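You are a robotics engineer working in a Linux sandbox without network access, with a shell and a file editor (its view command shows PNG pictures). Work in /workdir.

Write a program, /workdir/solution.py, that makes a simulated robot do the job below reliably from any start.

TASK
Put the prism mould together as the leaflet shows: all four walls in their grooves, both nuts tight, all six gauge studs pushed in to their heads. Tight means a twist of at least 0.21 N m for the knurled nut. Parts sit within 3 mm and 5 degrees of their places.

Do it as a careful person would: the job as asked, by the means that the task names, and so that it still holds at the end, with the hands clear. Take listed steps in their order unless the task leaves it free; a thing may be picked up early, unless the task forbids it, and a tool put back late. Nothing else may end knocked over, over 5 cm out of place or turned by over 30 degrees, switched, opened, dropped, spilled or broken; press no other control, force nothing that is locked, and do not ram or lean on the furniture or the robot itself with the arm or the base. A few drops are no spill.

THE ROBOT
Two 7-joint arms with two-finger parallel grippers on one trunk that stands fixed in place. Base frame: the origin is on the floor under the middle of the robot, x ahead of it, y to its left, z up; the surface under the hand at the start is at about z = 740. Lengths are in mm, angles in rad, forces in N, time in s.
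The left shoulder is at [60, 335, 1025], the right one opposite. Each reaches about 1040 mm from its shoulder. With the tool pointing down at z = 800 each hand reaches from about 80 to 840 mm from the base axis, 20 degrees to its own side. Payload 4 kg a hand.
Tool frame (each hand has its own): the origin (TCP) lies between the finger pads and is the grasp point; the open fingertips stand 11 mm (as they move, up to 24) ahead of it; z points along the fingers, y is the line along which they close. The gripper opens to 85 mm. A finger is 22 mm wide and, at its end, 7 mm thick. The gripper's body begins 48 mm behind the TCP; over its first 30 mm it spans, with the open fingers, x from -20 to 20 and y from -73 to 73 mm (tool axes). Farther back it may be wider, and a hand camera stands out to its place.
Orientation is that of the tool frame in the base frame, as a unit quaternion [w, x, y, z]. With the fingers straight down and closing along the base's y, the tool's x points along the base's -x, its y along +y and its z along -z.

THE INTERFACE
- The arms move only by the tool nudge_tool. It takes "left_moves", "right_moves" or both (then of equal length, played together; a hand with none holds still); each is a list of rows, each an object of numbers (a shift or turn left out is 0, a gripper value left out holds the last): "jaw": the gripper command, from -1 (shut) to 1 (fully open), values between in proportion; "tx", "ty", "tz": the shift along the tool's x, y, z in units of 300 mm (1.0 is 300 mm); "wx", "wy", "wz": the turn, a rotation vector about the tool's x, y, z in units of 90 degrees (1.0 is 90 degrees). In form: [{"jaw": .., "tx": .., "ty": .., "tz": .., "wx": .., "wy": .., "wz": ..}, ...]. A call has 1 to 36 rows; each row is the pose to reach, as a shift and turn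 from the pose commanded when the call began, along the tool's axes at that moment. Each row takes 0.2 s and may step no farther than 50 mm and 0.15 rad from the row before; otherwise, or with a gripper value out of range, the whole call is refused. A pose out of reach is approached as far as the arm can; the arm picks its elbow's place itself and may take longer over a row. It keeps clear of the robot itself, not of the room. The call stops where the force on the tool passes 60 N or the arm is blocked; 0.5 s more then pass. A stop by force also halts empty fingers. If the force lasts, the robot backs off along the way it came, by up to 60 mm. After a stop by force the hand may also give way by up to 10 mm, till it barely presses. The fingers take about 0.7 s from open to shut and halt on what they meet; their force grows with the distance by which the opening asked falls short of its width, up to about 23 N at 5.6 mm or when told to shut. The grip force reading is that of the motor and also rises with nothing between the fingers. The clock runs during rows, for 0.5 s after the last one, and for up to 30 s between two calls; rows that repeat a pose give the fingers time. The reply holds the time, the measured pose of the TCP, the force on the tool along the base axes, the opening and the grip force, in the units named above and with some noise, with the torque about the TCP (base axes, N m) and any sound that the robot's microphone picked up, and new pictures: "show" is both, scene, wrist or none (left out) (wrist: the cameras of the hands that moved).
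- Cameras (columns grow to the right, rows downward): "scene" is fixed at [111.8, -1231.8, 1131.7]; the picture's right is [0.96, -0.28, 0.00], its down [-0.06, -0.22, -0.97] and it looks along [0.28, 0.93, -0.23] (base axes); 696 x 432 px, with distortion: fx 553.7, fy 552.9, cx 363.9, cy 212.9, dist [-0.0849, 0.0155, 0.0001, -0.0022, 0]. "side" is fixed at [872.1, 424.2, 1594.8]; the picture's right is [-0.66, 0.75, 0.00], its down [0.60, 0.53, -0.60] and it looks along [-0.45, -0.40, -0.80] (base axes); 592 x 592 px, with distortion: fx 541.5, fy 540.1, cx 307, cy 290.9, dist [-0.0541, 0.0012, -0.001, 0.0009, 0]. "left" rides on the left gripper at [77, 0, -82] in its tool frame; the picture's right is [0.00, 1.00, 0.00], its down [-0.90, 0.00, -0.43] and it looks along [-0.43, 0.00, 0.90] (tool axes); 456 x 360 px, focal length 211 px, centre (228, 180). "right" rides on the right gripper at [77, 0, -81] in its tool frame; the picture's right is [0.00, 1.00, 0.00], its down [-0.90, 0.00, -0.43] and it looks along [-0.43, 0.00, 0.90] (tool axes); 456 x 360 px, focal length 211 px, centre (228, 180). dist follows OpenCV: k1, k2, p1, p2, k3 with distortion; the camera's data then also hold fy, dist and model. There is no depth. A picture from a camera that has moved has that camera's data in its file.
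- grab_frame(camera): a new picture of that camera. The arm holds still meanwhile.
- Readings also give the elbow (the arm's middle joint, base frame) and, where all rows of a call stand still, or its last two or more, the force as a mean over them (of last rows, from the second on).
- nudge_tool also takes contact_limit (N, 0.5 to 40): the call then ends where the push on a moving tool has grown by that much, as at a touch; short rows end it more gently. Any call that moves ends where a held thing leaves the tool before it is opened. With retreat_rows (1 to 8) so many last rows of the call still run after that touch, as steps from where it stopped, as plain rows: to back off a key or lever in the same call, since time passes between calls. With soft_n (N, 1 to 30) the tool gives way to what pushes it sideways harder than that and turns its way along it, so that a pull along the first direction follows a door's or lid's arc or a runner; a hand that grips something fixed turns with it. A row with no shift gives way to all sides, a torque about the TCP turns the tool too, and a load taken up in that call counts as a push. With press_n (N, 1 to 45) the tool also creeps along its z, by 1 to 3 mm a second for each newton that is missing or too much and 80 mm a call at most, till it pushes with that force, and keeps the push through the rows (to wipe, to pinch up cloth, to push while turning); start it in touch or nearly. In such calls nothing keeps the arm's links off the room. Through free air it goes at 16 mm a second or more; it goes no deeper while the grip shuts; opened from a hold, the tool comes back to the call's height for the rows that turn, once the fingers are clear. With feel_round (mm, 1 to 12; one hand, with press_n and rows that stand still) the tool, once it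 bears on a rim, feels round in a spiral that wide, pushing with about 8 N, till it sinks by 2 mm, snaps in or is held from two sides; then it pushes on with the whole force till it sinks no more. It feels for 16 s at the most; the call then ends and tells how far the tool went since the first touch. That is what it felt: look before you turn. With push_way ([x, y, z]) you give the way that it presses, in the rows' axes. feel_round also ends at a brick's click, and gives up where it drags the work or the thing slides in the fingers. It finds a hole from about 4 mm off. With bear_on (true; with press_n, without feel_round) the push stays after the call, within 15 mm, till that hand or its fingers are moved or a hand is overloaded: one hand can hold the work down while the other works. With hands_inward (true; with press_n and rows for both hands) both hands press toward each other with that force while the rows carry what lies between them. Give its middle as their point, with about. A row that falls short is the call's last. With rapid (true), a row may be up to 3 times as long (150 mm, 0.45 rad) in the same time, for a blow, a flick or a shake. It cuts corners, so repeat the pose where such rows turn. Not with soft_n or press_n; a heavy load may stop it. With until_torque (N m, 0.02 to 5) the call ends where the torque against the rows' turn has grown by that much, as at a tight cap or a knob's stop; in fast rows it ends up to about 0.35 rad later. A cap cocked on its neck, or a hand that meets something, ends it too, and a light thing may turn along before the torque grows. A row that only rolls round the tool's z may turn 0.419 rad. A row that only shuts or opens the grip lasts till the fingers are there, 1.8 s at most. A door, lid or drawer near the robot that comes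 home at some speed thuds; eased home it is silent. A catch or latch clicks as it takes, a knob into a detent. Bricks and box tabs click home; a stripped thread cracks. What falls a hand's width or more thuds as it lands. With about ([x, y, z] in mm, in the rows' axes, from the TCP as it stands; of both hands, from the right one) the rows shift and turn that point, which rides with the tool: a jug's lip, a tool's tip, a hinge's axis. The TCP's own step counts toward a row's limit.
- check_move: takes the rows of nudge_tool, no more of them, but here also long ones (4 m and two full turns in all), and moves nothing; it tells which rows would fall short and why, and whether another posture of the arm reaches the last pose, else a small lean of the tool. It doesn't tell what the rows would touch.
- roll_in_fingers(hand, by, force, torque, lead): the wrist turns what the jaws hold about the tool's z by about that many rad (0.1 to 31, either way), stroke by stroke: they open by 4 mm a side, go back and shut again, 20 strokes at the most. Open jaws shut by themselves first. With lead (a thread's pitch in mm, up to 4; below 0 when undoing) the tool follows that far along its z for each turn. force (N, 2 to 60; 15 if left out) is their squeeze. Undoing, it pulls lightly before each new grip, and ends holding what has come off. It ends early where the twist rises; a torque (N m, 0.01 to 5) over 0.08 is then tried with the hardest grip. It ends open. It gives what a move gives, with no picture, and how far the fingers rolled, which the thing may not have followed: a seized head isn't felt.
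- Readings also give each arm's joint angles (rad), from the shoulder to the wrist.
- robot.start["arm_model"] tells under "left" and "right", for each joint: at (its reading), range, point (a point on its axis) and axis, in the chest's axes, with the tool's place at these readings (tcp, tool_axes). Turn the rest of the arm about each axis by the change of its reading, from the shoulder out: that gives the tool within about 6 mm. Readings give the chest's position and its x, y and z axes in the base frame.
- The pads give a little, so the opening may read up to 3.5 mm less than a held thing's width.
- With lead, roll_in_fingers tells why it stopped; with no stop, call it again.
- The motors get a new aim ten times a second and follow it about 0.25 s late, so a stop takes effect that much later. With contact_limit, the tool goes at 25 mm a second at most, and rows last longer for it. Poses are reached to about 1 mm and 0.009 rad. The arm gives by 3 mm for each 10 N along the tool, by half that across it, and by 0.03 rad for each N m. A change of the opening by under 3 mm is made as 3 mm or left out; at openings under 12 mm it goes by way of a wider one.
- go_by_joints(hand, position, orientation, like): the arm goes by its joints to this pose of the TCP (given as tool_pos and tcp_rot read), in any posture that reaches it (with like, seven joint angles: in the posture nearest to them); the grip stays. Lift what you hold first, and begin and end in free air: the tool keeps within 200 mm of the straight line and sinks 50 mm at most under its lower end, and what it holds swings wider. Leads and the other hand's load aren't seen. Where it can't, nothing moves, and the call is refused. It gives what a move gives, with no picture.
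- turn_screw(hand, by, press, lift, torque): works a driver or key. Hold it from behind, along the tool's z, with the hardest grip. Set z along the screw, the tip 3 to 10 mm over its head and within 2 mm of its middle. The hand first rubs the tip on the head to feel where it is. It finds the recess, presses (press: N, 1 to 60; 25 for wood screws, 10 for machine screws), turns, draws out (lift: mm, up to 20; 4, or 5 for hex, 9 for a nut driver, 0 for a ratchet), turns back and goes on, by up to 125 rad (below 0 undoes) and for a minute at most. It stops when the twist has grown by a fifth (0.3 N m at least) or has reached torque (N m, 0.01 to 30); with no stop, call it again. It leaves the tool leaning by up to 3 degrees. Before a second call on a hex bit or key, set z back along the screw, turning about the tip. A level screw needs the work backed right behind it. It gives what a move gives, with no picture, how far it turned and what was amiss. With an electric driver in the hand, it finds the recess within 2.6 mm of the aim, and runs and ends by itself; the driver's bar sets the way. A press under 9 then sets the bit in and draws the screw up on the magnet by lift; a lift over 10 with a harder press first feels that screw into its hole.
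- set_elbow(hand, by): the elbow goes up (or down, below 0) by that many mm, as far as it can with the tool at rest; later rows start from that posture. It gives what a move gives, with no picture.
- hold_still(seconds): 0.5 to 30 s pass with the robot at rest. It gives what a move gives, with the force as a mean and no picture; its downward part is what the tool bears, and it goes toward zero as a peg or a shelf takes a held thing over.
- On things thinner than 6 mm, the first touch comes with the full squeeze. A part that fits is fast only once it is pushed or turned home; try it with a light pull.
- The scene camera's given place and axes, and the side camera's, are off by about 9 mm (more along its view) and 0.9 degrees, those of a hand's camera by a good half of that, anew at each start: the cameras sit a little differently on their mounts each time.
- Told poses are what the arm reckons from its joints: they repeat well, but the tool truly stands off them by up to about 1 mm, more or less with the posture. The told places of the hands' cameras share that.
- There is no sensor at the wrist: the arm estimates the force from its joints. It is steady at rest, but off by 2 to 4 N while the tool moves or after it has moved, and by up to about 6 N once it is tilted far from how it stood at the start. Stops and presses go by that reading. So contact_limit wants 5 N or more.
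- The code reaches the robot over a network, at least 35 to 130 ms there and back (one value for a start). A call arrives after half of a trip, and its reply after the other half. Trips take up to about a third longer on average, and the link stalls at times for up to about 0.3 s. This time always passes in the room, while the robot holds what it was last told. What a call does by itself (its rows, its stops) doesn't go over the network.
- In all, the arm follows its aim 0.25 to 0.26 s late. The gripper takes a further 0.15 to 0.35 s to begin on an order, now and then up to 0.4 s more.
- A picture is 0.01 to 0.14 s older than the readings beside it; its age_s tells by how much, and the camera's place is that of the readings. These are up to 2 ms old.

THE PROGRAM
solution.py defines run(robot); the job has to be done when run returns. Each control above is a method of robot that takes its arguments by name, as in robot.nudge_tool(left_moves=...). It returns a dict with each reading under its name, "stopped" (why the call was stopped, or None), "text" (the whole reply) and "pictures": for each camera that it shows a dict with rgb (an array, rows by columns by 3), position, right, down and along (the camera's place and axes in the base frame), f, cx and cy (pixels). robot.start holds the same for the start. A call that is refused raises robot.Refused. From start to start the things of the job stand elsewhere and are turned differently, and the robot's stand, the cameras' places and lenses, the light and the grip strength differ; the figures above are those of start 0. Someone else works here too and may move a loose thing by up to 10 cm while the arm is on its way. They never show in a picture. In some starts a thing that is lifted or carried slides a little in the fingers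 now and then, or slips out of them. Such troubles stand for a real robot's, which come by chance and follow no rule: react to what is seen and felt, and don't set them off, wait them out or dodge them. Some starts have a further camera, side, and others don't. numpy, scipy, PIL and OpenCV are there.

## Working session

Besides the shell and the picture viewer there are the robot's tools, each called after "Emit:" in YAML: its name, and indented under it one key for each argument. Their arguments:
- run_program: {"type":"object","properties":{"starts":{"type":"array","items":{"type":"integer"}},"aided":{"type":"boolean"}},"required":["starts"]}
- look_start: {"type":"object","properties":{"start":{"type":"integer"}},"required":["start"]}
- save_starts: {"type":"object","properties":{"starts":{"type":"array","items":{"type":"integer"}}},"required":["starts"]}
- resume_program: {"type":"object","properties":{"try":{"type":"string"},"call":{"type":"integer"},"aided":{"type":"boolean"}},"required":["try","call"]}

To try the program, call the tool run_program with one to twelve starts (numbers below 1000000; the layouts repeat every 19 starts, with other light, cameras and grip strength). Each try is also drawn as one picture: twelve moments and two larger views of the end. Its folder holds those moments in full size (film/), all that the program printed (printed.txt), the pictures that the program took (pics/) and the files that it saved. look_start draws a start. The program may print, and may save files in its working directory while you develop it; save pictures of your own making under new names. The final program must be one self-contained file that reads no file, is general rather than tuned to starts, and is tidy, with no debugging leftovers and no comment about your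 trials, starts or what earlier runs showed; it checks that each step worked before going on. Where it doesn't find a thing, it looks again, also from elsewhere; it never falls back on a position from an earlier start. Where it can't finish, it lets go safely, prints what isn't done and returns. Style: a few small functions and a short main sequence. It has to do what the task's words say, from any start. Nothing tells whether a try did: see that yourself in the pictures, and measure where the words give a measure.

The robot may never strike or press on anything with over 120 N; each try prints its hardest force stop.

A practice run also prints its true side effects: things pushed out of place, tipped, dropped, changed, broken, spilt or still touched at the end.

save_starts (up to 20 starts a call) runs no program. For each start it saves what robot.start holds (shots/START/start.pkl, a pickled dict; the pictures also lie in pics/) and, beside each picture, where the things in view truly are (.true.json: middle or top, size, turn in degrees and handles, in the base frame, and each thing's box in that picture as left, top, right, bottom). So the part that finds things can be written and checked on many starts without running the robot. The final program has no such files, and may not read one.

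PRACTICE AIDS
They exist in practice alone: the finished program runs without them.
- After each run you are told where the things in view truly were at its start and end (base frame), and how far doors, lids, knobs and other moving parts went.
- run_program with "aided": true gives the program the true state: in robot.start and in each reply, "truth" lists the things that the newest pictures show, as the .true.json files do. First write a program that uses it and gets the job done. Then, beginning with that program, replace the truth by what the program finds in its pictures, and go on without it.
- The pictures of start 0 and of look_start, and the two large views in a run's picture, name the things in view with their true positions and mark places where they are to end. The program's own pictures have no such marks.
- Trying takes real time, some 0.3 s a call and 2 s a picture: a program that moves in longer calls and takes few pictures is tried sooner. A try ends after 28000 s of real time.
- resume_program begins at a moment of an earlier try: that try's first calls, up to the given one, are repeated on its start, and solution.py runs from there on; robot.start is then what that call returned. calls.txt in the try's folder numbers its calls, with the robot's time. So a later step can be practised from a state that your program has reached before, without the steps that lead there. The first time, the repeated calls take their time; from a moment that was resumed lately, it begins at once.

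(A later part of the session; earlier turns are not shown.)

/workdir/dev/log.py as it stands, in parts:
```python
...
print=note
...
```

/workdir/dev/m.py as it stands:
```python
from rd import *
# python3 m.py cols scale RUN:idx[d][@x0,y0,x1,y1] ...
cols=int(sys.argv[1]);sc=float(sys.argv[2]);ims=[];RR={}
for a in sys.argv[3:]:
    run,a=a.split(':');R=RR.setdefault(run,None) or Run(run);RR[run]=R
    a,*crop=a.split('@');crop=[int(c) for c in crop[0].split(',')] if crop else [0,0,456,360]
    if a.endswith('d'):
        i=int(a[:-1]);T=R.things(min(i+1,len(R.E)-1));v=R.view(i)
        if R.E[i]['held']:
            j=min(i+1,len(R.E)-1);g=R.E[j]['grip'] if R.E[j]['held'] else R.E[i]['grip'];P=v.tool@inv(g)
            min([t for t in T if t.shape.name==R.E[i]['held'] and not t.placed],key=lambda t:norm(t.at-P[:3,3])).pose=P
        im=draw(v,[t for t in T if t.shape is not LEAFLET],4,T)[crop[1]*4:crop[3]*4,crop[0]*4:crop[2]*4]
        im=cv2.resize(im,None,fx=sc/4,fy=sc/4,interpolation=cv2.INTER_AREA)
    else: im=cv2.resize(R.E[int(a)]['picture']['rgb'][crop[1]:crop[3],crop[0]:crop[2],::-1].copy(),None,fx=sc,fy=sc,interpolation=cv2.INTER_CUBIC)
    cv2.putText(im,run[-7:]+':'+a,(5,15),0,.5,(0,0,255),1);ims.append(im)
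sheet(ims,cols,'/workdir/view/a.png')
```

Emit:
run_program:
  starts: [1,5,6,7,8,9,10,11]

```text
start 1: the program ran to its end; ended at 1492 s after 565 calls; force stops 0; side effects: none; picture: runs/014_start1/film.png
truly, at the start (base frame, mm): mould base middle [565.0, 91.0, 774.0], turned -77.0 degrees; end plate middle [360.0, -88.0, 760.0], turned -11.0 degrees; end plate middle [613.0, 325.0, 760.0], turned 86.0 degrees; mould wall middle [546.0, 470.0, 766.0], turned -77.0 degrees; mould wall middle [408.0, 288.0, 760.0], turned 91.0 degrees; mould wall middle [391.0, 524.0, 760.0], turned 95.0 degrees; mould wall middle [731.0, 186.0, 760.0], turned 90.0 degrees; gauge stud middle [447.0, -131.0, 747.0], turned -80.0 degrees; gauge stud middle [499.0, -120.0, 747.0], turned -100.0 degrees; gauge stud middle [655.0, -131.0, 747.0], turned -93.0 degrees; gauge stud middle [391.0, -247.0, 747.0], turned -60.0 degrees; gauge stud middle [493.0, -188.0, 747.0], turned -90.0 degrees; gauge stud middle [597.0, -112.0, 747.0], turned -115.0 degrees; knurled nut middle [622.0, -253.0, 747.0], turned 24.0 degrees; knurled nut middle [619.0, -193.0, 747.0], turned -128.0 degrees; wooden holder middle [619.0, 487.0, 748.0], turned -77.0 degrees
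truly, at the end (base frame, mm): mould base middle [565.0, 91.0, 774.0], turned -77.0 degrees; end plate middle [545.0, 177.0, 774.0], turned 103.0 degrees; end plate middle [584.0, 5.0, 774.0], turned -77.0 degrees; mould wall middle [637.0, 108.0, 774.0], turned 103.0 degrees; mould wall middle [589.0, 97.0, 774.0], turned -77.0 degrees; mould wall middle [540.0, 86.0, 774.0], turned 103.0 degrees; mould wall middle [491.0, 75.0, 774.0], turned -77.0 degrees; gauge stud middle [585.0, -1.0, 774.0], turned 139.0 degrees; gauge stud middle [544.0, 183.0, 774.0], turned -153.0 degrees; gauge stud middle [536.0, -12.0, 774.0], turned 44.0 degrees; gauge stud middle [634.0, 10.0, 774.0], turned -75.0 degrees; gauge stud middle [593.0, 194.0, 774.0], turned -179.0 degrees; gauge stud middle [495.0, 172.0, 774.0], turned 57.0 degrees; knurled nut middle [674.0, 26.0, 801.0], turned -79.0 degrees; knurled nut middle [455.0, 156.0, 801.0], turned -51.0 degrees; wooden holder middle [618.0, 487.0, 748.0], turned -77.0 degrees

start 5: the program ran to its end; ended at 1079 s after 333 calls; force stops 0; side effects: none; picture: runs/014_start5/film.png
truly, at the start (base frame, mm): mould base middle [598.0, 56.0, 774.0], turned 87.0 degrees; end plate middle [659.0, -97.0, 760.0], turned -98.0 degrees; end plate middle [730.0, 228.0, 760.0], turned 109.0 degrees; mould wall middle [541.0, 388.0, 766.0], turned -93.0 degrees; mould wall middle [461.0, 438.0, 760.0], turned -107.0 degrees; mould wall middle [640.0, 382.0, 766.0], turned -93.0 degrees; mould wall middle [831.0, 393.0, 760.0], turned -98.0 degrees; gauge stud middle [526.0, -92.0, 747.0], turned -90.0 degrees; gauge stud middle [502.0, -185.0, 747.0], turned -120.0 degrees; gauge stud middle [637.0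, -205.0, 747.0], turned -55.0 degrees; gauge stud middle [471.0, -297.0, 747.0], turned -86.0 degrees; gauge stud middle [527.0, -276.0, 747.0], turned -111.0 degrees; gauge stud middle [702.0, -195.0, 747.0], turned -77.0 degrees; knurled nut middle [750.0, -190.0, 747.0], turned -113.0 degrees; knurled nut middle [475.0, -120.0, 747.0], turned 90.0 degrees; wooden holder middle [615.0, 384.0, 748.0], turned -93.0 degrees
truly, at the end (base frame, mm): mould base middle [598.0, 56.0, 774.0], turned 87.0 degrees; end plate middle [593.0, -32.0, 774.0], turned -93.0 degrees; end plate middle [604.0, 145.0, 774.0], turned 87.0 degrees; mould wall middle [541.0, 388.0, 766.0], turned -93.0 degrees; mould wall middle [461.0, 438.0, 760.0], turned -107.0 degrees; mould wall middle [657.0, 47.0, 795.0], turned 87.0 degrees; mould wall middle [831.0, 393.0, 760.0], turned -98.0 degrees; gauge stud middle [526.0, -92.0, 747.0], turned -90.0 degrees; gauge stud middle [502.0, -185.0, 747.0], turned -120.0 degrees; gauge stud middle [637.0, -205.0, 747.0], turned -55.0 degrees; gauge stud middle [471.0, -297.0, 747.0], turned -86.0 degrees; gauge stud middle [527.0, -276.0, 747.0], turned -111.0 degrees; gauge stud middle [702.0, -195.0, 747.0], turned -77.0 degrees; knurled nut middle [686.0, -36.0, 801.0], turned 132.0 degrees; knurled nut middle [511.0, 149.0, 801.0], turned 139.0 degrees; leaflet middle [984.0, -28.0, 873.0], turned -87.0 degrees

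start 6: the program ran to its end; ended at 1479 s after 574 calls; force stops 0; side effects: none; picture: runs/014_start6/film.png
truly, at the start (base frame, mm): mould base middle [505.0, 27.0, 774.0], turned 114.0 degrees; end plate middle [460.0, -327.0, 760.0], turned 84.0 degrees; end plate middle [431.0, 271.0, 760.0], turned -58.0 degrees; mould wall middle [393.0, 445.0, 766.0], turned -95.0 degrees; mould wall middle [443.0, 441.0, 766.0], turned -95.0 degrees; mould wall middle [620.0, 417.0, 760.0], turned 104.0 degrees; mould wall middle [542.0, 432.0, 766.0], turned -95.0 degrees; gauge stud middle [377.0, -156.0, 747.0], turned -113.0 degrees; gauge stud middle [442.0, -191.0, 747.0], turned -68.0 degrees; gauge stud middle [591.0, -162.0, 747.0], turned -120.0 degrees; gauge stud middle [448.0, -263.0, 747.0], turned -94.0 degrees; gauge stud middle [372.0, -262.0, 747.0], turned -113.0 degrees; gauge stud middle [585.0, -229.0, 747.0], turned -101.0 degrees; knurled nut middle [725.0, -106.0, 747.0], turned 40.0 degrees; knurled nut middle [714.0, -44.0, 747.0], turned 52.0 degrees; wooden holder middle [467.0, 439.0, 748.0], turned -95.0 degrees
truly, at the end (base frame, mm): mould base middle [505.0, 27.0, 774.0], turned 114.0 degrees; end plate middle [540.0, -53.0, 774.0], turned -66.0 degrees; end plate middle [470.0, 108.0, 774.0], turned 114.0 degrees; mould wall middle [436.0, -3.0, 774.0], turned -66.0 degrees; mould wall middle [528.0, 38.0, 774.0], turned -66.0 degrees; mould wall middle [574.0, 58.0, 774.0], turned -66.0 degrees; mould wall middle [482.0, 17.0, 774.0], turned -66.0 degrees; gauge stud middle [497.0, -79.0, 774.0], turned 178.0 degrees; gauge stud middle [589.0, -39.0, 774.0], turned 60.0 degrees; gauge stud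 middle [543.0, -59.0, 774.0], turned 162.0 degrees; gauge stud middle [468.0, 114.0, 774.0], turned 35.0 degrees; gauge stud middle [422.0, 94.0, 774.0], turned 35.0 degrees; gauge stud middle [513.0, 133.0, 774.0], turned -168.0 degrees; knurled nut middle [386.0, 70.0, 801.0], turned 130.0 degrees; knurled nut middle [625.0, -16.0, 801.0], turned 68.0 degrees; wooden holder middle [467.0, 439.0, 748.0], turned -95.0 degrees

start 7: the program ran to its end; ended at 3875 s after 1780 calls; force stops 0; side effects: none; picture: runs/014_start7/film.png
truly, at the start (base frame, mm): mould base middle [649.0, -2.0, 774.0], turned 9.0 degrees; end plate middle [470.0, -44.0, 760.0], turned -168.0 degrees; end plate middle [532.0, 166.0, 760.0], turned 87.0 degrees; mould wall middle [421.0, 286.0, 766.0], turned -87.0 degrees; mould wall middle [471.0, 289.0, 766.0], turned -87.0 degrees; mould wall middle [521.0, 292.0, 766.0], turned -87.0 degrees; mould wall middle [773.0, 313.0, 760.0], turned -102.0 degrees; gauge stud middle [437.0, -284.0, 747.0], turned -116.0 degrees; gauge stud middle [660.0, -206.0, 747.0], turned -54.0 degrees; gauge stud middle [504.0, -286.0, 747.0], turned -126.0 degrees; gauge stud middle [559.0, -268.0, 747.0], turned -75.0 degrees; gauge stud middle [644.0, -371.0, 747.0], turned -73.0 degrees; gauge stud middle [552.0, -399.0, 747.0], turned -113.0 degrees; knurled nut middle [716.0, -350.0, 747.0], turned -4.0 degrees; knurled nut middle [433.0, -227.0, 747.0], turned -103.0 degrees; wooden holder middle [496.0, 290.0, 748.0], turned -87.0 degrees
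truly, at the end (base frame, mm): mould base middle [649.0, -2.0, 774.0], turned 9.0 degrees; end plate middle [736.0, 11.0, 774.0], turned 9.0 degrees; end plate middle [561.0, -15.0, 774.0], turned -171.0 degrees; mould wall middle [661.0, -76.0, 774.0], turned -171.0 degrees; mould wall middle [653.0, -27.0, 774.0], turned 8.0 degrees; mould wall middle [646.0, 23.0, 774.0], turned 9.0 degrees; mould wall middle [638.0, 73.0, 774.0], turned -172.0 degrees; gauge stud middle [750.0, -38.0, 774.0], turned -93.0 degrees; gauge stud middle [765.0, 4.0, 752.0], turned -130.0 degrees; gauge stud middle [504.0, -286.0, 747.0], turned -126.0 degrees; gauge stud middle [559.0, -268.0, 747.0], turned -75.0 degrees; gauge stud middle [816.0, -49.0, 747.0], turned 62.0 degrees; gauge stud middle [818.0, -12.0, 747.0], turned -145.0 degrees; knurled nut middle [576.0, -106.0, 801.0], turned 177.0 degrees; knurled nut middle [722.0, 102.0, 801.0], turned 106.0 degrees; wooden holder middle [495.0, 290.0, 748.0], turned -87.0 degrees

start 8: the program ran to its end; ended at 1625 s after 625 calls; force stops 0; side effects: none; picture: runs/014_start8/film.png
truly, at the start (base frame, mm): mould base middle [640.0, -39.0, 774.0], turned -90.0 degrees; end plate middle [473.0, -215.0, 760.0], turned 8.0 degrees; end plate middle [690.0, 160.0, 760.0], turned 79.0 degrees; mould wall middle [468.0, 275.0, 760.0], turned 77.0 degrees; mould wall middle [479.0, 90.0, 760.0], turned -80.0 degrees; mould wall middle [638.0, 310.0, 766.0], turned -91.0 degrees; mould wall middle [842.0, 330.0, 760.0], turned -66.0 degrees; gauge stud middle [532.0, -216.0, 747.0], turned -73.0 degrees; gauge stud middle [609.0, -294.0, 747.0], turned -89.0 degrees; gauge stud middle [722.0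, -259.0, 747.0], turned -67.0 degrees; gauge stud middle [573.0, -265.0, 747.0], turned -91.0 degrees; gauge stud middle [473.0, -374.0, 747.0], turned -109.0 degrees; gauge stud middle [603.0, -403.0, 747.0], turned -82.0 degrees; knurled nut middle [862.0, -438.0, 747.0], turned 20.0 degrees; knurled nut middle [752.0, -196.0, 747.0], turned -155.0 degrees; wooden holder middle [613.0, 311.0, 748.0], turned -91.0 degrees
truly, at the end (base frame, mm): mould base middle [640.0, -39.0, 774.0], turned -90.0 degrees; end plate middle [640.0, -127.0, 774.0], turned -90.0 degrees; end plate middle [640.0, 49.0, 774.0], turned 90.0 degrees; mould wall middle [715.0, -38.0, 774.0], turned 90.0 degrees; mould wall middle [665.0, -39.0, 774.0], turned 90.0 degrees; mould wall middle [615.0, -39.0, 774.0], turned -90.0 degrees; mould wall middle [565.0, -40.0, 774.0], turned -90.0 degrees; gauge stud middle [640.0, -133.0, 774.0], turned 149.0 degrees; gauge stud middle [690.0, -133.0, 774.0], turned 36.0 degrees; gauge stud middle [690.0, 55.0, 774.0], turned -13.0 degrees; gauge stud middle [590.0, -133.0, 774.0], turned -168.0 degrees; gauge stud middle [639.0, 55.0, 774.0], turned 168.0 degrees; gauge stud middle [589.0, 55.0, 774.0], turned 38.0 degrees; knurled nut middle [732.0, -126.0, 801.0], turned 102.0 degrees; knurled nut middle [547.0, 48.0, 801.0], turned -92.0 degrees; wooden holder middle [613.0, 311.0, 748.0], turned -91.0 degrees

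start 9: the program ran to its end; ended at 1491 s after 573 calls; force stops 0; side effects: none; picture: runs/014_start9/film.png
truly, at the start (base frame, mm): mould base middle [491.0, -19.0, 774.0], turned -94.0 degrees; end plate middle [313.0, -126.0, 760.0], turned 13.0 degrees; end plate middle [439.0, 172.0, 760.0], turned 70.0 degrees; mould wall middle [674.0, 171.0, 760.0], turned 91.0 degrees; mould wall middle [396.0, 325.0, 766.0], turned -94.0 degrees; mould wall middle [600.0, 347.0, 760.0], turned 106.0 degrees; mould wall middle [496.0, 317.0, 766.0], turned -94.0 degrees; gauge stud middle [338.0, -268.0, 747.0], turned -93.0 degrees; gauge stud middle [421.0, -302.0, 747.0], turned -80.0 degrees; gauge stud middle [468.0, -278.0, 747.0], turned -70.0 degrees; gauge stud middle [382.0, -393.0, 747.0], turned -79.0 degrees; gauge stud middle [444.0, -390.0, 747.0], turned -96.0 degrees; gauge stud middle [520.0, -359.0, 747.0], turned -104.0 degrees; knurled nut middle [569.0, -235.0, 747.0], turned -148.0 degrees; knurled nut middle [417.0, -172.0, 747.0], turned -57.0 degrees; leaflet middle [798.0, -103.0, 873.0], turned -89.0 degrees
truly, at the end (base frame, mm): mould base middle [491.0, -19.0, 774.0], turned -94.0 degrees; end plate middle [484.0, -107.0, 774.0], turned -95.0 degrees; end plate middle [498.0, 68.0, 774.0], turned 85.0 degrees; mould wall middle [466.0, -17.0, 774.0], turned -95.0 degrees; mould wall middle [416.0, -14.0, 774.0], turned -95.0 degrees; mould wall middle [566.0, -25.0, 774.0], turned -95.0 degrees; mould wall middle [516.0, -21.0, 774.0], turned -94.0 degrees; gauge stud middle [533.0, -117.0, 774.0], turned 75.0 degrees; gauge stud middle [434.0, -109.0, 774.0], turned 145.0 degrees; gauge stud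 middle [449.0, 79.0, 774.0], turned -97.0 degrees; gauge stud middle [483.0, -113.0, 774.0], turned -107.0 degrees; gauge stud middle [549.0, 71.0, 774.0], turned 7.0 degrees; gauge stud middle [498.0, 75.0, 774.0], turned 164.0 degrees; knurled nut middle [576.0, -114.0, 801.0], turned 97.0 degrees; knurled nut middle [406.0, 76.0, 801.0], turned -10.0 degrees; wooden holder middle [421.0, 323.0, 748.0], turned -94.0 degrees

start 10: the program ran to its end; ended at 1519 s after 588 calls; force stops 0; side effects: none; picture: runs/014_start10/film.png
truly, at the start (base frame, mm): mould base middle [419.0, -1.0, 774.0], turned -87.0 degrees; end plate middle [519.0, -220.0, 760.0], turned -92.0 degrees; end plate middle [456.0, 140.0, 760.0], turned 93.0 degrees; mould wall middle [342.0, 318.0, 766.0], turned -83.0 degrees; mould wall middle [391.0, 324.0, 766.0], turned -83.0 degrees; mould wall middle [441.0, 331.0, 766.0], turned -83.0 degrees; mould wall middle [638.0, 233.0, 760.0], turned -82.0 degrees; gauge stud middle [458.0, -155.0, 747.0], turned -109.0 degrees; gauge stud middle [372.0, -238.0, 747.0], turned -73.0 degrees; gauge stud middle [533.0, -166.0, 747.0], turned -111.0 degrees; gauge stud middle [486.0, -285.0, 747.0], turned -62.0 degrees; gauge stud middle [354.0, -329.0, 747.0], turned -127.0 degrees; gauge stud middle [597.0, -310.0, 747.0], turned -86.0 degrees; knurled nut middle [312.0, -478.0, 747.0], turned -109.0 degrees; knurled nut middle [317.0, -231.0, 747.0], turned -134.0 degrees; wooden holder middle [416.0, 328.0, 748.0], turned -83.0 degrees
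truly, at the end (base frame, mm): mould base middle [419.0, -1.0, 774.0], turned -87.0 degrees; end plate middle [423.0, -89.0, 774.0], turned -88.0 degrees; end plate middle [415.0, 86.0, 774.0], turned 92.0 degrees; mould wall middle [444.0, 0.0, 774.0], turned 93.0 degrees; mould wall middle [394.0, -2.0, 774.0], turned 92.0 degrees; mould wall middle [344.0, -4.0, 774.0], turned -88.0 degrees; mould wall middle [494.0, 2.0, 774.0], turned -88.0 degrees; gauge stud middle [466.0, 95.0, 774.0], turned -166.0 degrees; gauge stud middle [423.0, -95.0, 774.0], turned 104.0 degrees; gauge stud middle [415.0, 92.0, 774.0], turned -64.0 degrees; gauge stud middle [473.0, -93.0, 774.0], turned -98.0 degrees; gauge stud middle [365.0, 90.0, 774.0], turned 30.0 degrees; gauge stud middle [373.0, -97.0, 774.0], turned -139.0 degrees; knurled nut middle [515.0, -85.0, 801.0], turned 59.0 degrees; knurled nut middle [323.0, 82.0, 801.0], turned -5.0 degrees; wooden holder middle [416.0, 328.0, 748.0], turned -83.0 degrees

start 11: the program ran to its end; ended at 1454 s after 506 calls; force stops 0; side effects: none; picture: runs/014_start11/film.png
truly, at the start (base frame, mm): mould base middle [586.0, 86.0, 774.0], turned -90.0 degrees; end plate middle [616.0, -97.0, 760.0], turned -87.0 degrees; end plate middle [412.0, 88.0, 760.0], turned -5.0 degrees; mould wall middle [693.0, 275.0, 760.0], turned -164.0 degrees; mould wall middle [555.0, 436.0, 766.0], turned -85.0 degrees; mould wall middle [443.0, 442.0, 760.0], turned -86.0 degrees; mould wall middle [655.0, 445.0, 766.0], turned -85.0 degrees; gauge stud middle [485.0, -70.0, 747.0], turned -101.0 degrees; gauge stud middle [431.0, -75.0, 747.0], turned -71.0 degrees; gauge stud middle [532.0, -153.0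, 747.0], turned -95.0 degrees; gauge stud middle [461.0, -147.0, 747.0], turned -119.0 degrees; gauge stud middle [648.0, -210.0, 747.0], turned -95.0 degrees; gauge stud middle [656.0, -283.0, 747.0], turned -55.0 degrees; knurled nut middle [748.0, 148.0, 747.0], turned 65.0 degrees; knurled nut middle [733.0, -198.0, 747.0], turned 74.0 degrees; wooden holder middle [580.0, 438.0, 748.0], turned -85.0 degrees
truly, at the end (base frame, mm): mould base middle [586.0, 86.0, 774.0], turned -90.0 degrees; end plate middle [586.0, -3.0, 774.0], turned -90.0 degrees; end plate middle [585.0, 174.0, 774.0], turned 90.0 degrees; mould wall middle [693.0, 275.0, 760.0], turned -164.0 degrees; mould wall middle [661.0, 85.0, 774.0], turned 90.0 degrees; mould wall middle [561.0, 85.0, 774.0], turned -90.0 degrees; mould wall middle [611.0, 85.0, 774.0], turned -90.0 degrees; gauge stud middle [485.0, -70.0, 747.0], turned -101.0 degrees; gauge stud middle [431.0, -75.0, 747.0], turned -71.0 degrees; gauge stud middle [532.0, -153.0, 747.0], turned -95.0 degrees; gauge stud middle [461.0, -147.0, 747.0], turned -119.0 degrees; gauge stud middle [648.0, -210.0, 747.0], turned -95.0 degrees; gauge stud middle [656.0, -283.0, 747.0], turned -55.0 degrees; knurled nut middle [678.0, -2.0, 801.0], turned 25.0 degrees; knurled nut middle [493.0, 173.0, 801.0], turned 139.0 degrees; wooden holder middle [580.0, 438.0, 748.0], turned -85.0 degrees
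```

```bash
cd /workdir; for s in 1 5 6 7 8 9 10 11; do echo "#### $s"; grep -E "Looking again|Error|Traceback|put together|Not in|fallen|hand over" runs/014_start$s/dbg.txt | cut -c1-150 | head -30; done
```

```text
#### 1
 565 1492.1 The mould is put together.
#### 5
 228  831.1 Looking again: the wall does not come to stand on the plates
 271  917.9 Looking again: the wall is no longer where it was
 328 1053.9 Looking again: the wall does not come to stand on the plates
 328 1053.9 Looking again: there is no room for the wall
 328 1053.9 Looking again: there is no room for the wall
 328 1053.9 Looking again: there is no room for the wall
 328 1053.9 Looking again: there is no room for the wall
 328 1053.9 Looking again: there is no room for the wall
 328 1053.9 Looking again: there is no room for the wall
 328 1053.9 Looking again: there is no room for the wall
 328 1053.9 Looking again: there is no room for the wall
 328 1053.9 Looking again: there is no room for the wall
 328 1053.9 Looking again: there is no room for the wall
 328 1053.9 Looking again: there is no room for the wall
 328 1053.9 Looking again: there is no room for the wall
 328 1053.9 Looking again: there is no room for the wall
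 328 1053.9 Looking again: there is no room for the wall
 333 1079.3 Not in place: wall, wall, wall, wall, gauge stud, gauge stud, gauge stud, gauge stud, gauge stud, gauge stud
#### 6
 574 1478.6 The mould is put together.
#### 7
 132  292.5 Looking again: the fingers missed the nut
 434 1256.6 Looking again: the gauge stud is not in its place
 480 1362.9 fallen? gauge stud 0.52 3 [767.85 -32.16 770.82] [ 0.88 -0.02  0.48]
 480 1362.9 fallen? gauge stud 0.42 1 [737.04 127.33 776.48] [-0.68  0.01  0.73]
 480 1362.9 fallen? gauge stud 0.41 1 [711.17  89.13 815.94] [-0.63 -0.14  0.76]
 492 1379.8 fallen? gauge stud 0.39 3 [711.49  98.52 818.24] [0.57 0.04 0.82]
 492 1379.8 Looking again: a gauge stud is missing
 553 1518.9 Looking again: the gauge stud does not find its way in
 620 1660.5 Looking again: the gauge stud is not in its place
 662 1742.5 fallen? gauge stud 0.61 4 [762.77 -35.52 772.45] [-0.01  0.27  0.96]
 676 1767.1 fallen? gauge stud 0.48 4 [572.12 347.26 749.3 ] [0.68 0.04 0.73]
 690 1790.7 fallen? gauge stud 0.49 1 [ 557.62 -245.57  757.84] [ 0.35 -0.02  0.94]
 690 1790.7 fallen? gauge stud 0.43 2 [712.54  99.72 819.36] [-0.3  -0.05  0.95]
 690 1790.7 fallen? gauge stud 0.31 1 [ 581.59 -103.38  816.1 ] [0.72 0.16 0.68]
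 702 1812.7 fallen? gauge stud 0.50 4 [764.27 -36.07 780.11] [0.9  0.09 0.42]
 702 1812.7 fallen? gauge stud 0.36 1 [586.25 -86.63 836.6 ] [-0.73 -0.01  0.69]
 716 1837.1 fallen? gauge stud 0.52 2 [763.59 -35.22 776.54] [0.13 0.27 0.95]
 716 1837.1 fallen? gauge stud 0.45 4 [717.14  96.48 824.16] [-0.23  0.05  0.97]
 716 1837.1 Looking again: a gauge stud is missing
 762 1945.5 fallen? gauge stud 0.47 4 [765.96 -35.52 774.95] [ 0.88 -0.19  0.44]
 762 1945.5 fallen? gauge stud 0.45 1 [734.81 122.73 781.51] [0.62 0.32 0.72]
 762 1945.5 fallen? gauge stud 0.41 1 [712.54  87.6  822.15] [-0.68  0.28  0.68]
 776 1969.1 fallen? gauge stud 0.43 2 [582.76 338.76 748.91] [0.06 0.04 1.  ]
 776 1969.1 fallen? gauge stud 0.34 1 [757.79  68.36 749.74] [ 0.16 -0.03  0.99]
 802 2014.9 fallen? gauge stud 0.54 3 [769.76 -34.05 767.66] [-0.92 -0.1   0.38]
 802 2014.9 fallen? gauge stud 0.46 1 [737.77 125.92 776.13] [-0.67 -0.02  0.74]
 802 2014.9 fallen? gauge stud 0.43 2 [712.42  88.78 823.64] [-0.52  0.52  0.68]
 802 2014.9 Looking again: a gauge stud is missing
 864 2159.1 Looking again: the gauge stud does not find its way in
 930 2299.1 Looking again: the gauge stud is not in its place
#### 8
 134  290.4 Looking again: the fingers missed the nut
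 625 1625.1 The mould is put together.
#### 9
 573 1491.3 The mould is put together.
#### 10
 588 1518.5 The mould is put together.
#### 11
 250  882.6 Looking again: the wall is no longer where it was
 343 1064.3 Looking again: the wall does not come to stand on the plates
 434 1269.5 Looking again: the wall is no longer where it was
 474 1347.9 fallen? wall 0.83 2 [692.5  643.73 821.44] [ 0.34 -0.49 -0.8 ]
 474 1347.9 fallen? wall 0.74 2 [668.05 605.27 850.23] [-0.46  0.21 -0.86]
 474 1347.9 fallen? wall 0.43 2 [863.28  41.17 814.88] [ 0.82 -0.55 -0.16]
 486 1376.3 fallen? wall 0.84 1 [345.52 326.44 753.69] [-0.02 -0.88 -0.48]
 486 1376.3 fallen? wall 0.82 1 [377.45 290.63 811.28] [ 0.66  0.57 -0.48]
 486 1376.3 fallen? wall 0.80 1 [374.1  297.42 805.19] [ 0.66  0.58 -0.48]
 486 1376.3 fallen? wall 0.70 3 [835.18  68.01 821.37] [ 0.99 -0.04 -0.16]
 486 1376.3 fallen? wall 0.67 1 [565.01 456.54 802.46] [-0.53  0.16 -0.83]
 486 1376.3 fallen? wall 0.49 1 [1004.13  -76.18  763.13] [ 0.04 -0.12 -0.99]
 498 1420.3 fallen? wall 0.85 4 [694.7  275.66 757.23] [-0.  0.  1.]
 506 1454.2 Traceback (most recent call last):
TypeError: can't multiply sequence by non-int of type 'numpy.bool'
```

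```bash
cd /workdir; awk '$1>=205' runs/014_start5/dbg.txt | grep -v "  view" | cut -c1-190 | head -70; tail -20 runs/014_start11/dbg.txt | cut -c1-170
```

```text
 211  799.1 close look 0.87 [0.36 0.12 -0.22 | -0.00 0.00 -0.05]
 214  807.0   > nudge_tool {'contact_limit': 10} [640.3 373.  784.4] F [-0.2 -0.9 -0.5] M [ 0.09 -0.01  0.1 ] 23.70 
 215  808.3 gripped 10.00 23.7 [-0.42 -0.37 -0.79 | -0.06 -0.01 -0.02]
 216  809.1 held [-0.54 0.93 -0.02 | -0.00 -0.00 -0.06] 10.00 [-0.9 -0.8  0.7]
 225  823.1 held [0.67 0.02 -1.40 | -0.00 -7.66 0.14] 10.00 [-1.4  0.2 -7.4]
 225  823.1    moved
 225  823.1 mould 0.96 [-0.63 0.12 0.74 | -0.02 -0.30 0.15] [600.25  56.07 753.53]
 225  823.1    off [0.99 -2.64 71.89 | 5.46 -10.82 -0.39] gap [57.75 86.03]
 225  823.1 attempt 1.60
 226  825.9   > nudge_tool {'contact_limit': 10} [657.1  42.  844.7] F [-0.4  0.3 -4.3] M [-0.06 -0.05 -0.07] 10.00 
 227  829.5   > nudge_tool {'contact_limit': 10} [656.8  42.9 830.2] F [-1.6  3.4  0.4] M [ 0.58 -0.05 -0.07] 10.00 
 228  831.1   > nudge_tool {'contact_limit': 30} [656.1  42.6 835.7] F [ 0.2  2.6 -7. ] M [ 0.48 -0.03 -0.03] 10.00 
 228  831.1 Looking again: the wall does not come to stand on the plates
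 231  839.0 held [-0.12 -0.10 0.16 | 0.01 1.43 0.12] 10.00 [-1.5 -0.4 -4.9]
 231  839.0 held [-0.01 -0.04 0.04 | 0.00 0.09 0.17] 10.00 [-1.5 -0.4 -4.9]
 232  841.9   > nudge_tool {'contact_limit': 8} [506.7 245.8 787.1] F [ 1.5 -0.2 -3. ] M [0.07 0.12 0.12] 10.00 
 233  843.5   > nudge_tool {'contact_limit': 6} [507.5 245.9 785.5] F [ 0.2  0.  -1.7] M [0.   0.09 0.11] 10.00 stopped in row 5 (left hand): the force on the tool changed by as much as was 
 263  892.9 mould 0.92 [0.61 0.01 0.12 | 0.17 0.17 -0.15] [599.64  56.09 753.66]
 263  892.9 mould 0.92 [0.01 -0.00 -0.00 | -0.00 -0.00 -0.00] [599.63  56.1  753.65]
 263  892.9 mould 0.92 [0.68 0.10 -0.29 | 0.11 0.02 -0.06] [599.62  56.09 753.66]
 263  892.9 mould 0.92 [-0.00 -0.00 -0.00 | 0.00 0.00 -0.00] [599.63  56.1  753.65]
 263  892.9 mould 0.58 [-2.96 5.93 -0.29 | -0.01 0.00 -0.03] [1006.11 -132.8   753.8 ]
 263  892.9 mould 0.58 [0.00 -0.00 0.00 | 0.01 0.00 -0.02] [1006.11 -132.8   753.8 ]
 263  892.9 stock leaflet [965. -29. 873.] 0.85
 263  892.9 stock end plate
 263  892.9 stock wall [832. 392. 760.] 0.88 [521. 245. 760.] 0.86 [542. 387. 766.] 0.81 [463. 437. 760.] 0.67
 263  892.9 stock nut
 263  892.9 stock gauge stud [ 532. -264.  747.] 0.79 [ 699. -183.  747.] 0.77 [ 644. -214.  747.] 0.73 [ 496. -195.  747.] 0.72 [ 526. -105.  747.] 0.72 [ 471. -284.  747.] 0.70
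 263  892.9 plan wall 1.02 inf
 263  892.9 == wall left [520.96 244.95 759.95] width 10 cost 1.02 lean [0. 0. 0.]
 271  917.9 close look 0.65 [114.99 216.81 0.05 | 0.00 0.00 89.52]
 271  917.9 Looking again: the wall is no longer where it was
 303  987.3 mould 0.93 [-0.41 0.26 -0.38 | -0.07 -0.06 0.06] [600.02  55.82 753.27]
 303  987.3 mould 0.93 [-0.00 0.00 0.00 | -0.00 -0.00 0.00] [600.02  55.81 753.27]
 303  987.3 mould 0.93 [0.06 0.27 -0.75 | 0.03 -0.04 0.01] [600.02  55.81 753.27]
 303  987.3 mould 0.93 [-0.00 -0.00 0.01 | -0.00 -0.00 0.00] [600.02  55.81 753.27]
 303  987.3 mould 0.43 [4.82 -2.62 -0.17 | 0.02 -0.00 -0.04] [299.3   61.81 753.83]
 303  987.3 mould 0.50 [0.37 -2.04 0.37 | -0.06 0.00 0.04] [298.93  63.85 754.19]
 303  987.3 stock leaflet [965. -29. 873.] 0.85
 303  987.3 stock end plate
 303  987.3 stock wall [521. 245. 760.] 0.84 [542. 388. 766.] 0.84 [832. 392. 760.] 0.83 [462. 437. 760.] 0.78
 303  987.3 stock nut
 303  987.3 stock gauge stud [ 699. -184.  747.] 0.80 [ 532. -265.  747.] 0.80 [ 644. -215.  747.] 0.79 [ 527. -105.  747.] 0.76 [ 470. -284.  747.] 0.72 [ 496. -195.  747.] 0.70
 303  987.3 plan wall 1.02 inf
 303  987.3 == wall left [521.12 245.23 759.87] width 10 cost 1.02 lean [-0.  0.  0.]
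 311 1022.1 close look 0.74 [0.61 0.33 0.02 | 0.00 0.00 0.06]
 314 1029.0   > nudge_tool {'contact_limit': 10} [510.6 245.1 779.1] F [-2.  -1.7 -1.2] M [ 0.29 -0.31  0.13] 23.70 
 315 1030.4 gripped 10.00 24.2 [-0.40 -0.05 0.54 | -0.01 -0.02 0.24]
 316 1031.2 held [-2.14 0.56 -0.02 | -0.00 -0.00 0.07] 10.00 [-1.5 -0.8 -0.2]
 325 1046.0 held [0.90 -0.19 -2.25 | 0.01 -12.23 0.03] 10.00 [ 0.9 -1.2 -6.3]
 325 1046.0    moved
 325 1046.0 mould 0.95 [0.21 -0.04 0.13 | -0.08 0.04 -0.04] [599.82  55.86 753.4 ]
 325 1046.0    off [1.44 0.88 71.44 | -4.94 -9.27 0.27] gap [59.3  83.59]
 325 1046.0 attempt 1.60
 326 1048.7   > nudge_tool {'contact_limit': 10} [657.9  66.  842.9] F [-0.2 -2.4 -6.1] M [ 0.   -0.05 -0.31] 10.00 
 327 1052.3   > nudge_tool {'contact_limit': 10} [658.1  63.5 826.7] F [-2.1 -5.1 -2. ] M [-0.11 -0.2  -0.14] 10.00 
 328 1053.9   > nudge_tool {'contact_limit': 30} [657.8  64.9 835.1] F [-0.4 -5.  -8.2] M [-0.02  0.02 -0.14] 10.00 
 328 1053.9 Looking again: the wall does not come to stand on the plates
 328 1053.9 Looking again: there is no room for the wall
 328 1053.9 Looking again: there is no room for the wall
 328 1053.9 Looking again: there is no room for the wall
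 328 1053.9 Looking again: there is no room for the wall
 328 1053.9 Looking again: there is no room for the wall
 328 1053.9 Looking again: there is no room for the wall
 328 1053.9 Looking again: there is no room for the wall
 328 1053.9 Looking again: there is no room for the wall
 328 1053.9 Looking again: there is no room for the wall
 328 1053.9 Looking again: there is no room for the wall
 328 1053.9 Looking again: there is no room for the wall
 328 1053.9 Looking again: there is no room for the wall
  File "solution.py", line 1633, in work
    tidy(bench, places, swing)
    ~~~~^^^^^^^^^^^^^^^^^^^^^^
  File "solution.py", line 1599, in tidy
    rescue(bench, part)
    ~~~~~~^^^^^^^^^^^^^
  File "solution.py", line 1588, in rescue
    pick(bench, move)
    ~~~~^^^^^^^^^^^^^
  File "solution.py", line 1177, in pick
    take_hold(bench, move)
    ~~~~~~~~~^^^^^^^^^^^^^
  File "solution.py", line 1171, in take_hold
    look_closely(bench, hand, part)
    ~~~~~~~~~~~~^^^^^^^^^^^^^^^^^^^
  File "solution.py", line 1140, in look_closely
    seen = seen * (fit(seen, views, askew_play(part.shape) / 2, part.pose, others) > 0.5)
           ~~~~~^~~~~~~~~~~~~~~~~~~~~~~~~~~~~~~~~~~~~~~~~~~~~~~~~~~~~~~~~~~~~~~~~~~~~~~~~
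TypeError: can't multiply sequence by non-int of type 'numpy.bool'
```

```bash
cd /workdir; awk '$1>=205 && $1<=275' runs/014_start5/dbg.txt | grep  "  view" | awk '{printf "%s:%s ",$1,$4}'; echo;  awk '$1>=305' runs/014_start5/dbg.txt | grep  "  view" | awk '{printf "%s:%s ",$1,$4}'
```

```text
207:60 209:61 211:62 216:63 221:64 223:65 225:66 231:67 240:68 243:69 246:70 249:71 254:72 257:73 260:74 263:75 267:76 269:77 271:78 
307:87 309:88 311:89 316:90 321:91 323:92 325:93 
```

```bash
cd /workdir/dev; python3 m.py 3 1 014_start5:63 014_start5:66 014_start5:67 014_start5:90 014_start5:91 014_start5:93
```

```text
(no output)
```

View /workdir/view/a.png

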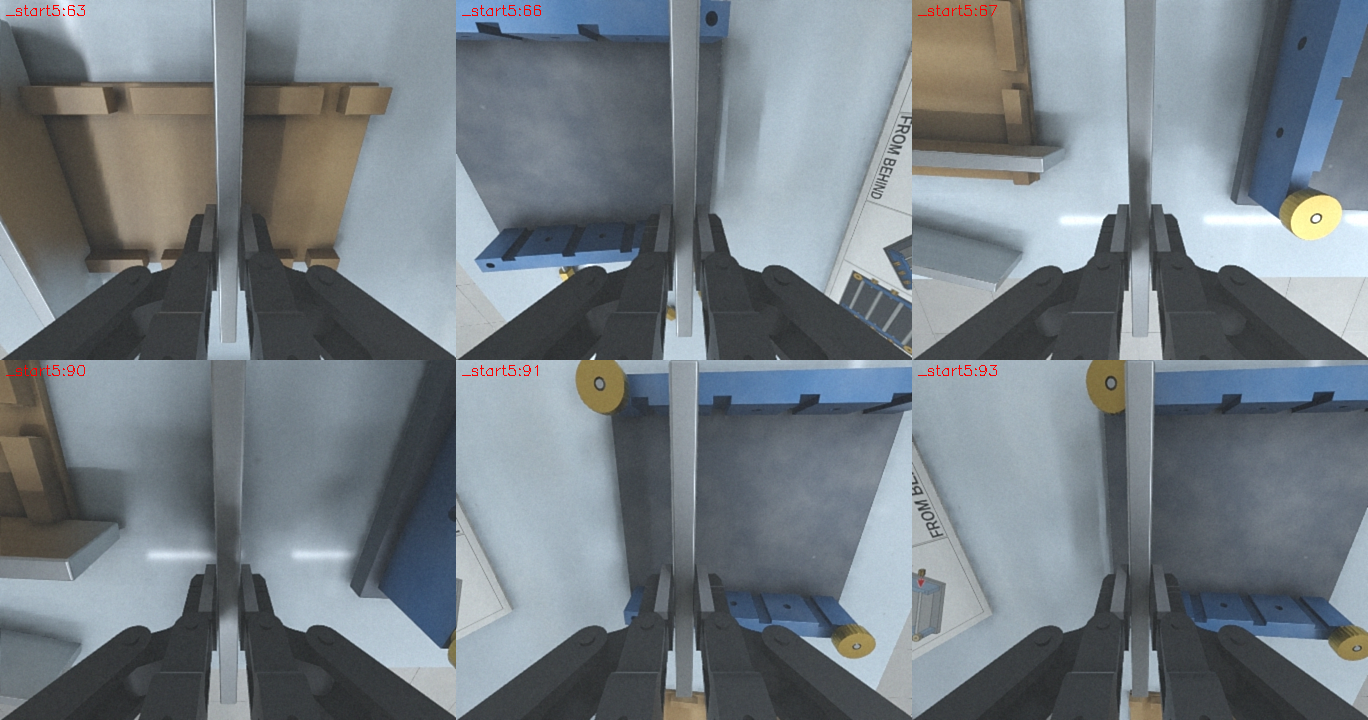

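```bash
cd /workdir; cat > dev/h1.py <<'EOF'
import sys,re
for run in sys.argv[1:]:
    out=[];cur=None
    for l in open(f'/workdir/runs/{run}/dbg.txt'):
        w=l.split()
        if len(w)>3 and w[2]=='==':
            cur=None
            if w[3] in('end','wall'): cur=[w[3][0].upper()+w[0]+':'];out.append(cur)
        elif cur is not None and len(w)>2:
            if w[2]=='gripped': cur.append('f'+w[4])
            if w[2]=='held':
                v=[float(a) for a in re.findall(r'-?\d+\.\d+',l.split('held')[1])[:6]]
                cur.append('%.1f/%.1f/%.1f'%(v[0],v[2],v[4]))
            if w[2]=='moved': cur.append('MOVED')
            if w[2]=='level':
                v=[float(a) for a in re.findall(r'-?\d+\.\d+',l.split('level')[1])[:6]];cur.append('L%.1f/%.1f'%(v[2],v[4]))
            if w[2]=='attempt': cur.append('a')
            if w[2]=='seated': cur.append('S'+w[3])
    print('##',run)
    for c in out:
        keep=[];k=0
        print(' ',' '.join(c[:4]+[a for a in c[4:] if not a[0] in '-0123456789' or abs(float(a.split('/')[2]))>2.5]))
EOF
python3 dev/h1.py 014_start{1,5,6,7,8,9,10,11}
```

```text
## 014_start1
  E52: f22.8 -0.0/-0.1/0.0 0.1/-0.2/-0.0 a a S0.95
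  E88: f22.7 -0.6/-0.0/0.0 0.5/-0.5/0.2 MOVED a a S0.95
  W201: f22.3 0.4/-0.0/-0.0 -0.1/-0.4/0.4 MOVED a L0.4/0.2 2.1/-0.5/-3.1 MOVED 0.1/-0.3/-3.6 S0.95
  W243: f22.2 0.2/-0.0/0.0 -1.1/-0.4/0.1 MOVED a L0.6/-0.0 MOVED 0.1/-0.3/-3.1 S0.93
  W283: f23.1 0.4/-0.0/0.0 -0.1/-0.4/-2.7 a L0.8/-0.1 -0.3/-0.5/-2.9 S0.93
  W323: f22.8 0.2/-0.0/-0.0 0.0/-0.6/0.1 a L0.5/0.1 -0.1/-0.5/-2.8 S0.93
## 014_start5
  E52: f23.6 -1.4/-0.0/0.0 1.7/-0.6/0.2 MOVED a MOVED a MOVED S0.96
  E88: f23.1 -0.1/-0.0/0.0 0.0/-0.1/0.5 MOVED a MOVED a S0.95
  W201: f23.7 -0.5/-0.0/-0.0 0.7/-1.4/-7.7 MOVED a
  W263:
  W303: f24.2 -2.1/-0.0/-0.0 0.9/-2.2/-12.2 MOVED a
## 014_start6
  E53: f31.7 1.1/-0.0/-0.0 -0.6/-0.5/-0.2 MOVED a a MOVED S0.95
  E89: f32.0 -0.1/-0.0/0.0 -0.0/-0.4/-0.8 MOVED MOVED a a MOVED S0.98
  W201: f31.8 -2.6/-0.0/0.0 -0.7/-0.9/-1.0 a L0.8/0.2 1.3/-2.6/-13.6 MOVED a L-0.3/0.3 S0.87
  W252: f31.7 -2.1/-0.0/0.0 -0.6/-0.8/-0.8 a L0.5/-0.1 S0.86
  W292: f32.1 -2.8/-0.0/0.0 -0.7/-0.8/-0.8 a L0.6/0.1 S0.90
  W332: f31.7 -2.9/-0.0/0.0 0.2/-0.6/-2.5 a L0.7/-0.0 S0.91
## 014_start7
  E52: f28.7 0.1/-0.1/0.0 -0.1/-0.7/-0.0 MOVED a a S0.98
  E88: f28.5 0.4/-0.0/-0.0 -0.1/-0.6/0.6 MOVED a a S0.96
  W238: f28.9 0.3/-0.0/-0.0 -0.4/0.1/1.8 a L-0.8/0.0 S0.98
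  W278: f28.4 0.4/-0.0/-0.0 0.4/-0.1/-0.8 a L0.4/0.2 S0.97
  W320: f28.8 0.4/-0.0/-0.0 0.1/-0.1/-0.1 a L0.7/0.1 S0.97
  W360: f28.3 0.3/-0.0/-0.0 0.3/-0.8/-4.1 a L0.6/0.3 S0.96
## 014_start8
  E52: f38.9 -0.0/-0.0/-0.0 -0.1/-0.4/0.0 MOVED a MOVED a S0.98
  E88: f38.8 0.0/-0.0/-0.0 -0.0/-0.1/-0.3 MOVED a a MOVED S0.94
  W255: f39.1 0.6/-0.0/-0.0 -0.4/-0.1/-1.6 a L0.3/-0.0 S0.92
  W295: f38.4 0.1/-0.0/-0.0 0.0/-0.2/-1.3 a L-0.3/0.1 S0.91
  W335: f38.6 0.0/-0.0/-0.0 0.1/-0.5/-2.8 a L0.3/0.0 0.0/-0.5/-2.6 S0.95
  W377: f39.1 0.8/-0.0/-0.0 -0.9/-0.3/-2.5 a L1.6/0.1 MOVED S0.88
## 014_start9
  E52: f25.6 2.3/-0.0/-0.0 -2.0/-0.6/-0.4 MOVED a a MOVED S0.96
  E90: f26.2 -0.1/-0.0/0.0 0.1/-0.8/-0.6 MOVED a a MOVED S0.93
  W201: f26.1 0.3/-0.0/-0.0 0.4/-0.5/-2.8 a L-0.3/0.1 -0.0/-0.5/-2.7 0.0/-0.6/-3.0 S0.96
  W243: f25.8 0.4/-0.0/-0.0 -0.1/-0.4/-1.7 a L0.4/-0.0 S0.94
  W283: f25.8 0.2/-0.0/-0.0 0.2/-0.3/-1.2 a L0.3/0.1 S0.92
  W323: f26.1 0.5/-0.0/-0.0 -0.2/-0.4/-2.2 a L0.6/0.0 S0.90
## 014_start10
  E52: f44.2 0.3/-0.0/-0.0 -0.0/-0.2/-0.2 MOVED a a S0.96
  E90: f44.1 -0.2/-0.0/-0.0 -0.1/-0.3/0.1 MOVED a a MOVED S0.96
  W224: f43.8 0.3/-0.0/-0.0 0.7/-0.4/-2.6 a L-0.2/0.1 -0.1/-0.1/-2.9 -0.1/-0.3/-2.8 S0.94
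  W266: f43.7 0.4/-0.0/-0.0 -0.2/-0.5/-1.9 a L0.6/0.1 S0.88
  W306: f43.6 -0.5/0.0/-0.0 -0.1/-0.6/-3.1 a L0.1/0.3 -0.3/-0.7/-2.8 S0.92
  W346: f44.1 0.2/-0.0/-0.0 -0.1/-0.4/-2.9 a L0.6/0.0 -0.4/-0.4/-2.7 S0.90
## 014_start11
  E52: f32.5 0.1/-0.0/-0.0 0.8/-0.5/-1.3 MOVED MOVED a a S0.97
  E88: f33.2 0.0/-0.0/-0.0 -0.1/-0.0/-0.2 a MOVED a MOVED S0.95
  W202: f32.7 0.1/-0.0/-0.0 0.4/-0.9/-4.9 MOVED a L2.8/-0.2 -0.8/-0.3/-2.7 S0.92
  W242:
  W278: f32.6 0.4/-0.0/-0.0 -0.0/-0.3/-1.6 a L0.4/-0.0 -0.1/-0.5/-2.7 S0.87
  W318: f32.6 -1.1/-0.0/0.0 0.0/-0.9/-0.8 a 0.4/-1.0/-6.2 MOVED
  W382: f33.1 -0.7/-0.0/0.0 -0.5/-0.6/-0.8 a L0.1/0.2 S0.90
  W424:
  W498:
```

```bash
cd /workdir; awk '($1>=242 && $1<=251)||($1>=318 && $1<=346)||($1>=424&&$1<=434)' runs/014_start11/dbg.txt | cut -c1-170 | sed 's/nudge_tool//; s/contact_limit/cl/'; for s in 7 8; do grep -B9 "missed the nut" runs/014_start$s/dbg.txt | cut -c1-200| sed 's/nudge_tool//; s/contact_limit/cl/'; done
```

```text
 242  870.0   view 71 left
 242  870.0 mould 0.95 [0.26 0.07 0.19 | 0.01 0.08 0.04] [586.8   85.74 752.99]
 242  870.0 seated 0.92 [-0.30 -0.31 -1.21 | 0.03 -0.09 -0.03] [-1.32 -1.1 ]
 242  870.0 plan wall 0.73 inf
 242  870.0 == wall left [694.32 274.84 759.33] width 10 cost 0.73 lean [-0.  0.  0.]
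 246  878.0   view 72 left
 248  880.5   view 73 left
 250  882.6   view 74 left
 250  882.6 close look 0.75 [-95.97 149.53 6.67 | -0.00 0.00 64.13]
 250  882.6 Looking again: the wall is no longer where it was
 318 1021.2   view 94 left
 318 1021.2 mould 0.90 [-0.00 -0.12 -0.03 | 0.01 0.09 0.06] [586.9   85.75 752.78]
 318 1021.2 seated 0.87 [-0.52 -0.44 -0.63 | 0.07 -0.30 -0.25] [-1.03 -0.23]
 318 1021.2 plan wall 0.73 inf
 318 1021.2 == wall left [444.86 440.94 760.01] width 10 cost 0.73 lean [ 0. -0.  0.]
 322 1028.9   view 95 left
 324 1031.4   view 96 left
 326 1033.5   view 97 left
 326 1033.5 close look 0.79 [-0.96 0.47 -0.23 | 0.00 0.00 -0.09]
 329 1040.4   >  {'cl': 10} [443. 448. 780.] F [-0.2  1.3  2. ] M [-0.33  0.02  0.01] 24.10 
 330 1041.8 gripped 10.00 32.6 [0.08 -0.14 -0.27 | -0.15 0.03 -0.10]
 331 1042.5   view 98 left
 331 1042.5 held [-1.11 0.11 -0.02 | -0.00 0.00 -0.22] 10.00 [-0.6  1.4  2.1]
 336 1051.5   view 99 left
 338 1054.0   view 100 left
 340 1056.3   view 101 left
 340 1056.3 held [0.04 -0.12 -0.87 | 0.01 -0.81 0.13] 10.00 [ 1.2  0.1 -5.6]
 340 1056.3 held [0.19 -0.14 -0.20 | 0.01 -0.21 0.17] 10.00 [ 1.2  0.1 -5.6]
 340 1056.3 mould 0.90 [0.09 -0.00 0.20 | -0.14 -0.06 -0.03] [586.81  85.75 752.98]
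 340 1056.3    off [-0.10 0.56 73.09 | 0.01 -2.76 -0.09] gap [69.44 76.73]
 340 1056.3 attempt 1.60
 341 1059.0   >  {'cl': 10} [576.7  95.  843.1] F [ 0.5  0.4 -5. ] M [-0.1   0.06  0.11] 10.00 
 342 1062.6   >  {'cl': 10} [576.3  94.8 825.9] F [ 0.2 -0.1 -0.8] M [0.07 0.22 0.05] 10.00 
 343 1064.3   >  {'cl': 30} [577.2  95.1 839.3] F [ 0.  0. -7.] M [-0.18 -0.04  0.05] 10.00 
 343 1064.3 Looking again: the wall does not come to stand on the plates
 346 1070.3   view 102 left
 346 1070.3 held [0.40 -0.12 -1.02 | 0.01 -6.25 0.04] 10.00 [ 0.2  0.1 -2.9]
 346 1070.3    moved
 424 1250.7   view 122 right
 424 1250.7 mould 0.86 [0.18 -0.13 -0.40 | 0.23 -0.13 0.08] [585.65  86.37 753.35]
 424 1250.7 seated 0.90 [1.45 0.18 -0.39 | -0.05 -0.01 -0.18] [-0.41 -0.37]
 424 1250.7 plan wall 1.02 inf
 424 1250.7 == wall left [694.06 274.64 759.53] width 10 cost 1.02 lean [-0.  0.  0.]
 430 1264.8   view 123 left
 432 1267.4   view 124 left
 434 1269.5   view 125 left
 434 1269.5 close look 0.78 [-99.18 142.86 6.41 | -0.00 0.00 64.39]
 434 1269.5 Looking again: the wall is no longer where it was
 124  274.6   view 39 left
 124  274.6 mould 0.96 [-0.05 -0.05 -0.05 | -0.04 -0.07 0.02] [648.88  -0.74 752.64]
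 124  274.6 seated 0.96 [-0.48 -0.61 -0.18 | 0.03 -0.12 -0.04] [-0.37  0.01]
 124  274.6 plan nut 2.43 inf
 124  274.6 == nut left [ 432.47 -225.63  749.43] width 28 cost 2.43 lean [-0. -0. -0.]
 128  285.7   view 40 left
 128  285.7 close look 0.79 [-0.64 0.24 0.25 | 0.00 0.00 0.17]
 131  290.9   >  {'cl': 10} [ 432.1 -227.8  767.8] F [-1.2 -0.2  0.1] M [ 0.27 -0.25 -0.06] 42.50 
 132  292.5 gripped 0.00 23.1 [0.75 -0.46 -0.40 | -0.30 0.14 -0.03]
 132  292.5 Looking again: the fingers missed the nut
 126  274.7   view 39 right
 126  274.7 mould 0.88 [-0.03 0.02 0.07 | 0.02 -0.02 -0.04] [637.9  -36.66 752.83]
 126  274.7 seated 0.94 [0.27 -0.31 0.14 | -0.06 0.04 0.16] [0.21 0.08]
 126  274.7 plan nut 2.15 inf
 126  274.7 == nut right [ 750.21 -193.6   749.65] width 28 cost 2.15 lean [-0.  0.  0.]
 130  283.6   view 40 right
 130  283.6 close look 0.78 [0.78 -0.93 0.03 | 0.00 -0.00 1.69]
 133  288.8   >  {'cl': 10} [ 751.6 -194.4  766.4] F [ 0.  -1.   1.9] M [ 0.35  0.01 -0.18] 42.00 
 134  290.4 gripped 0.00 29.7 [0.01 0.55 0.02 | -0.06 -0.09 0.12]
 134  290.4 Looking again: the fingers missed the nut
```

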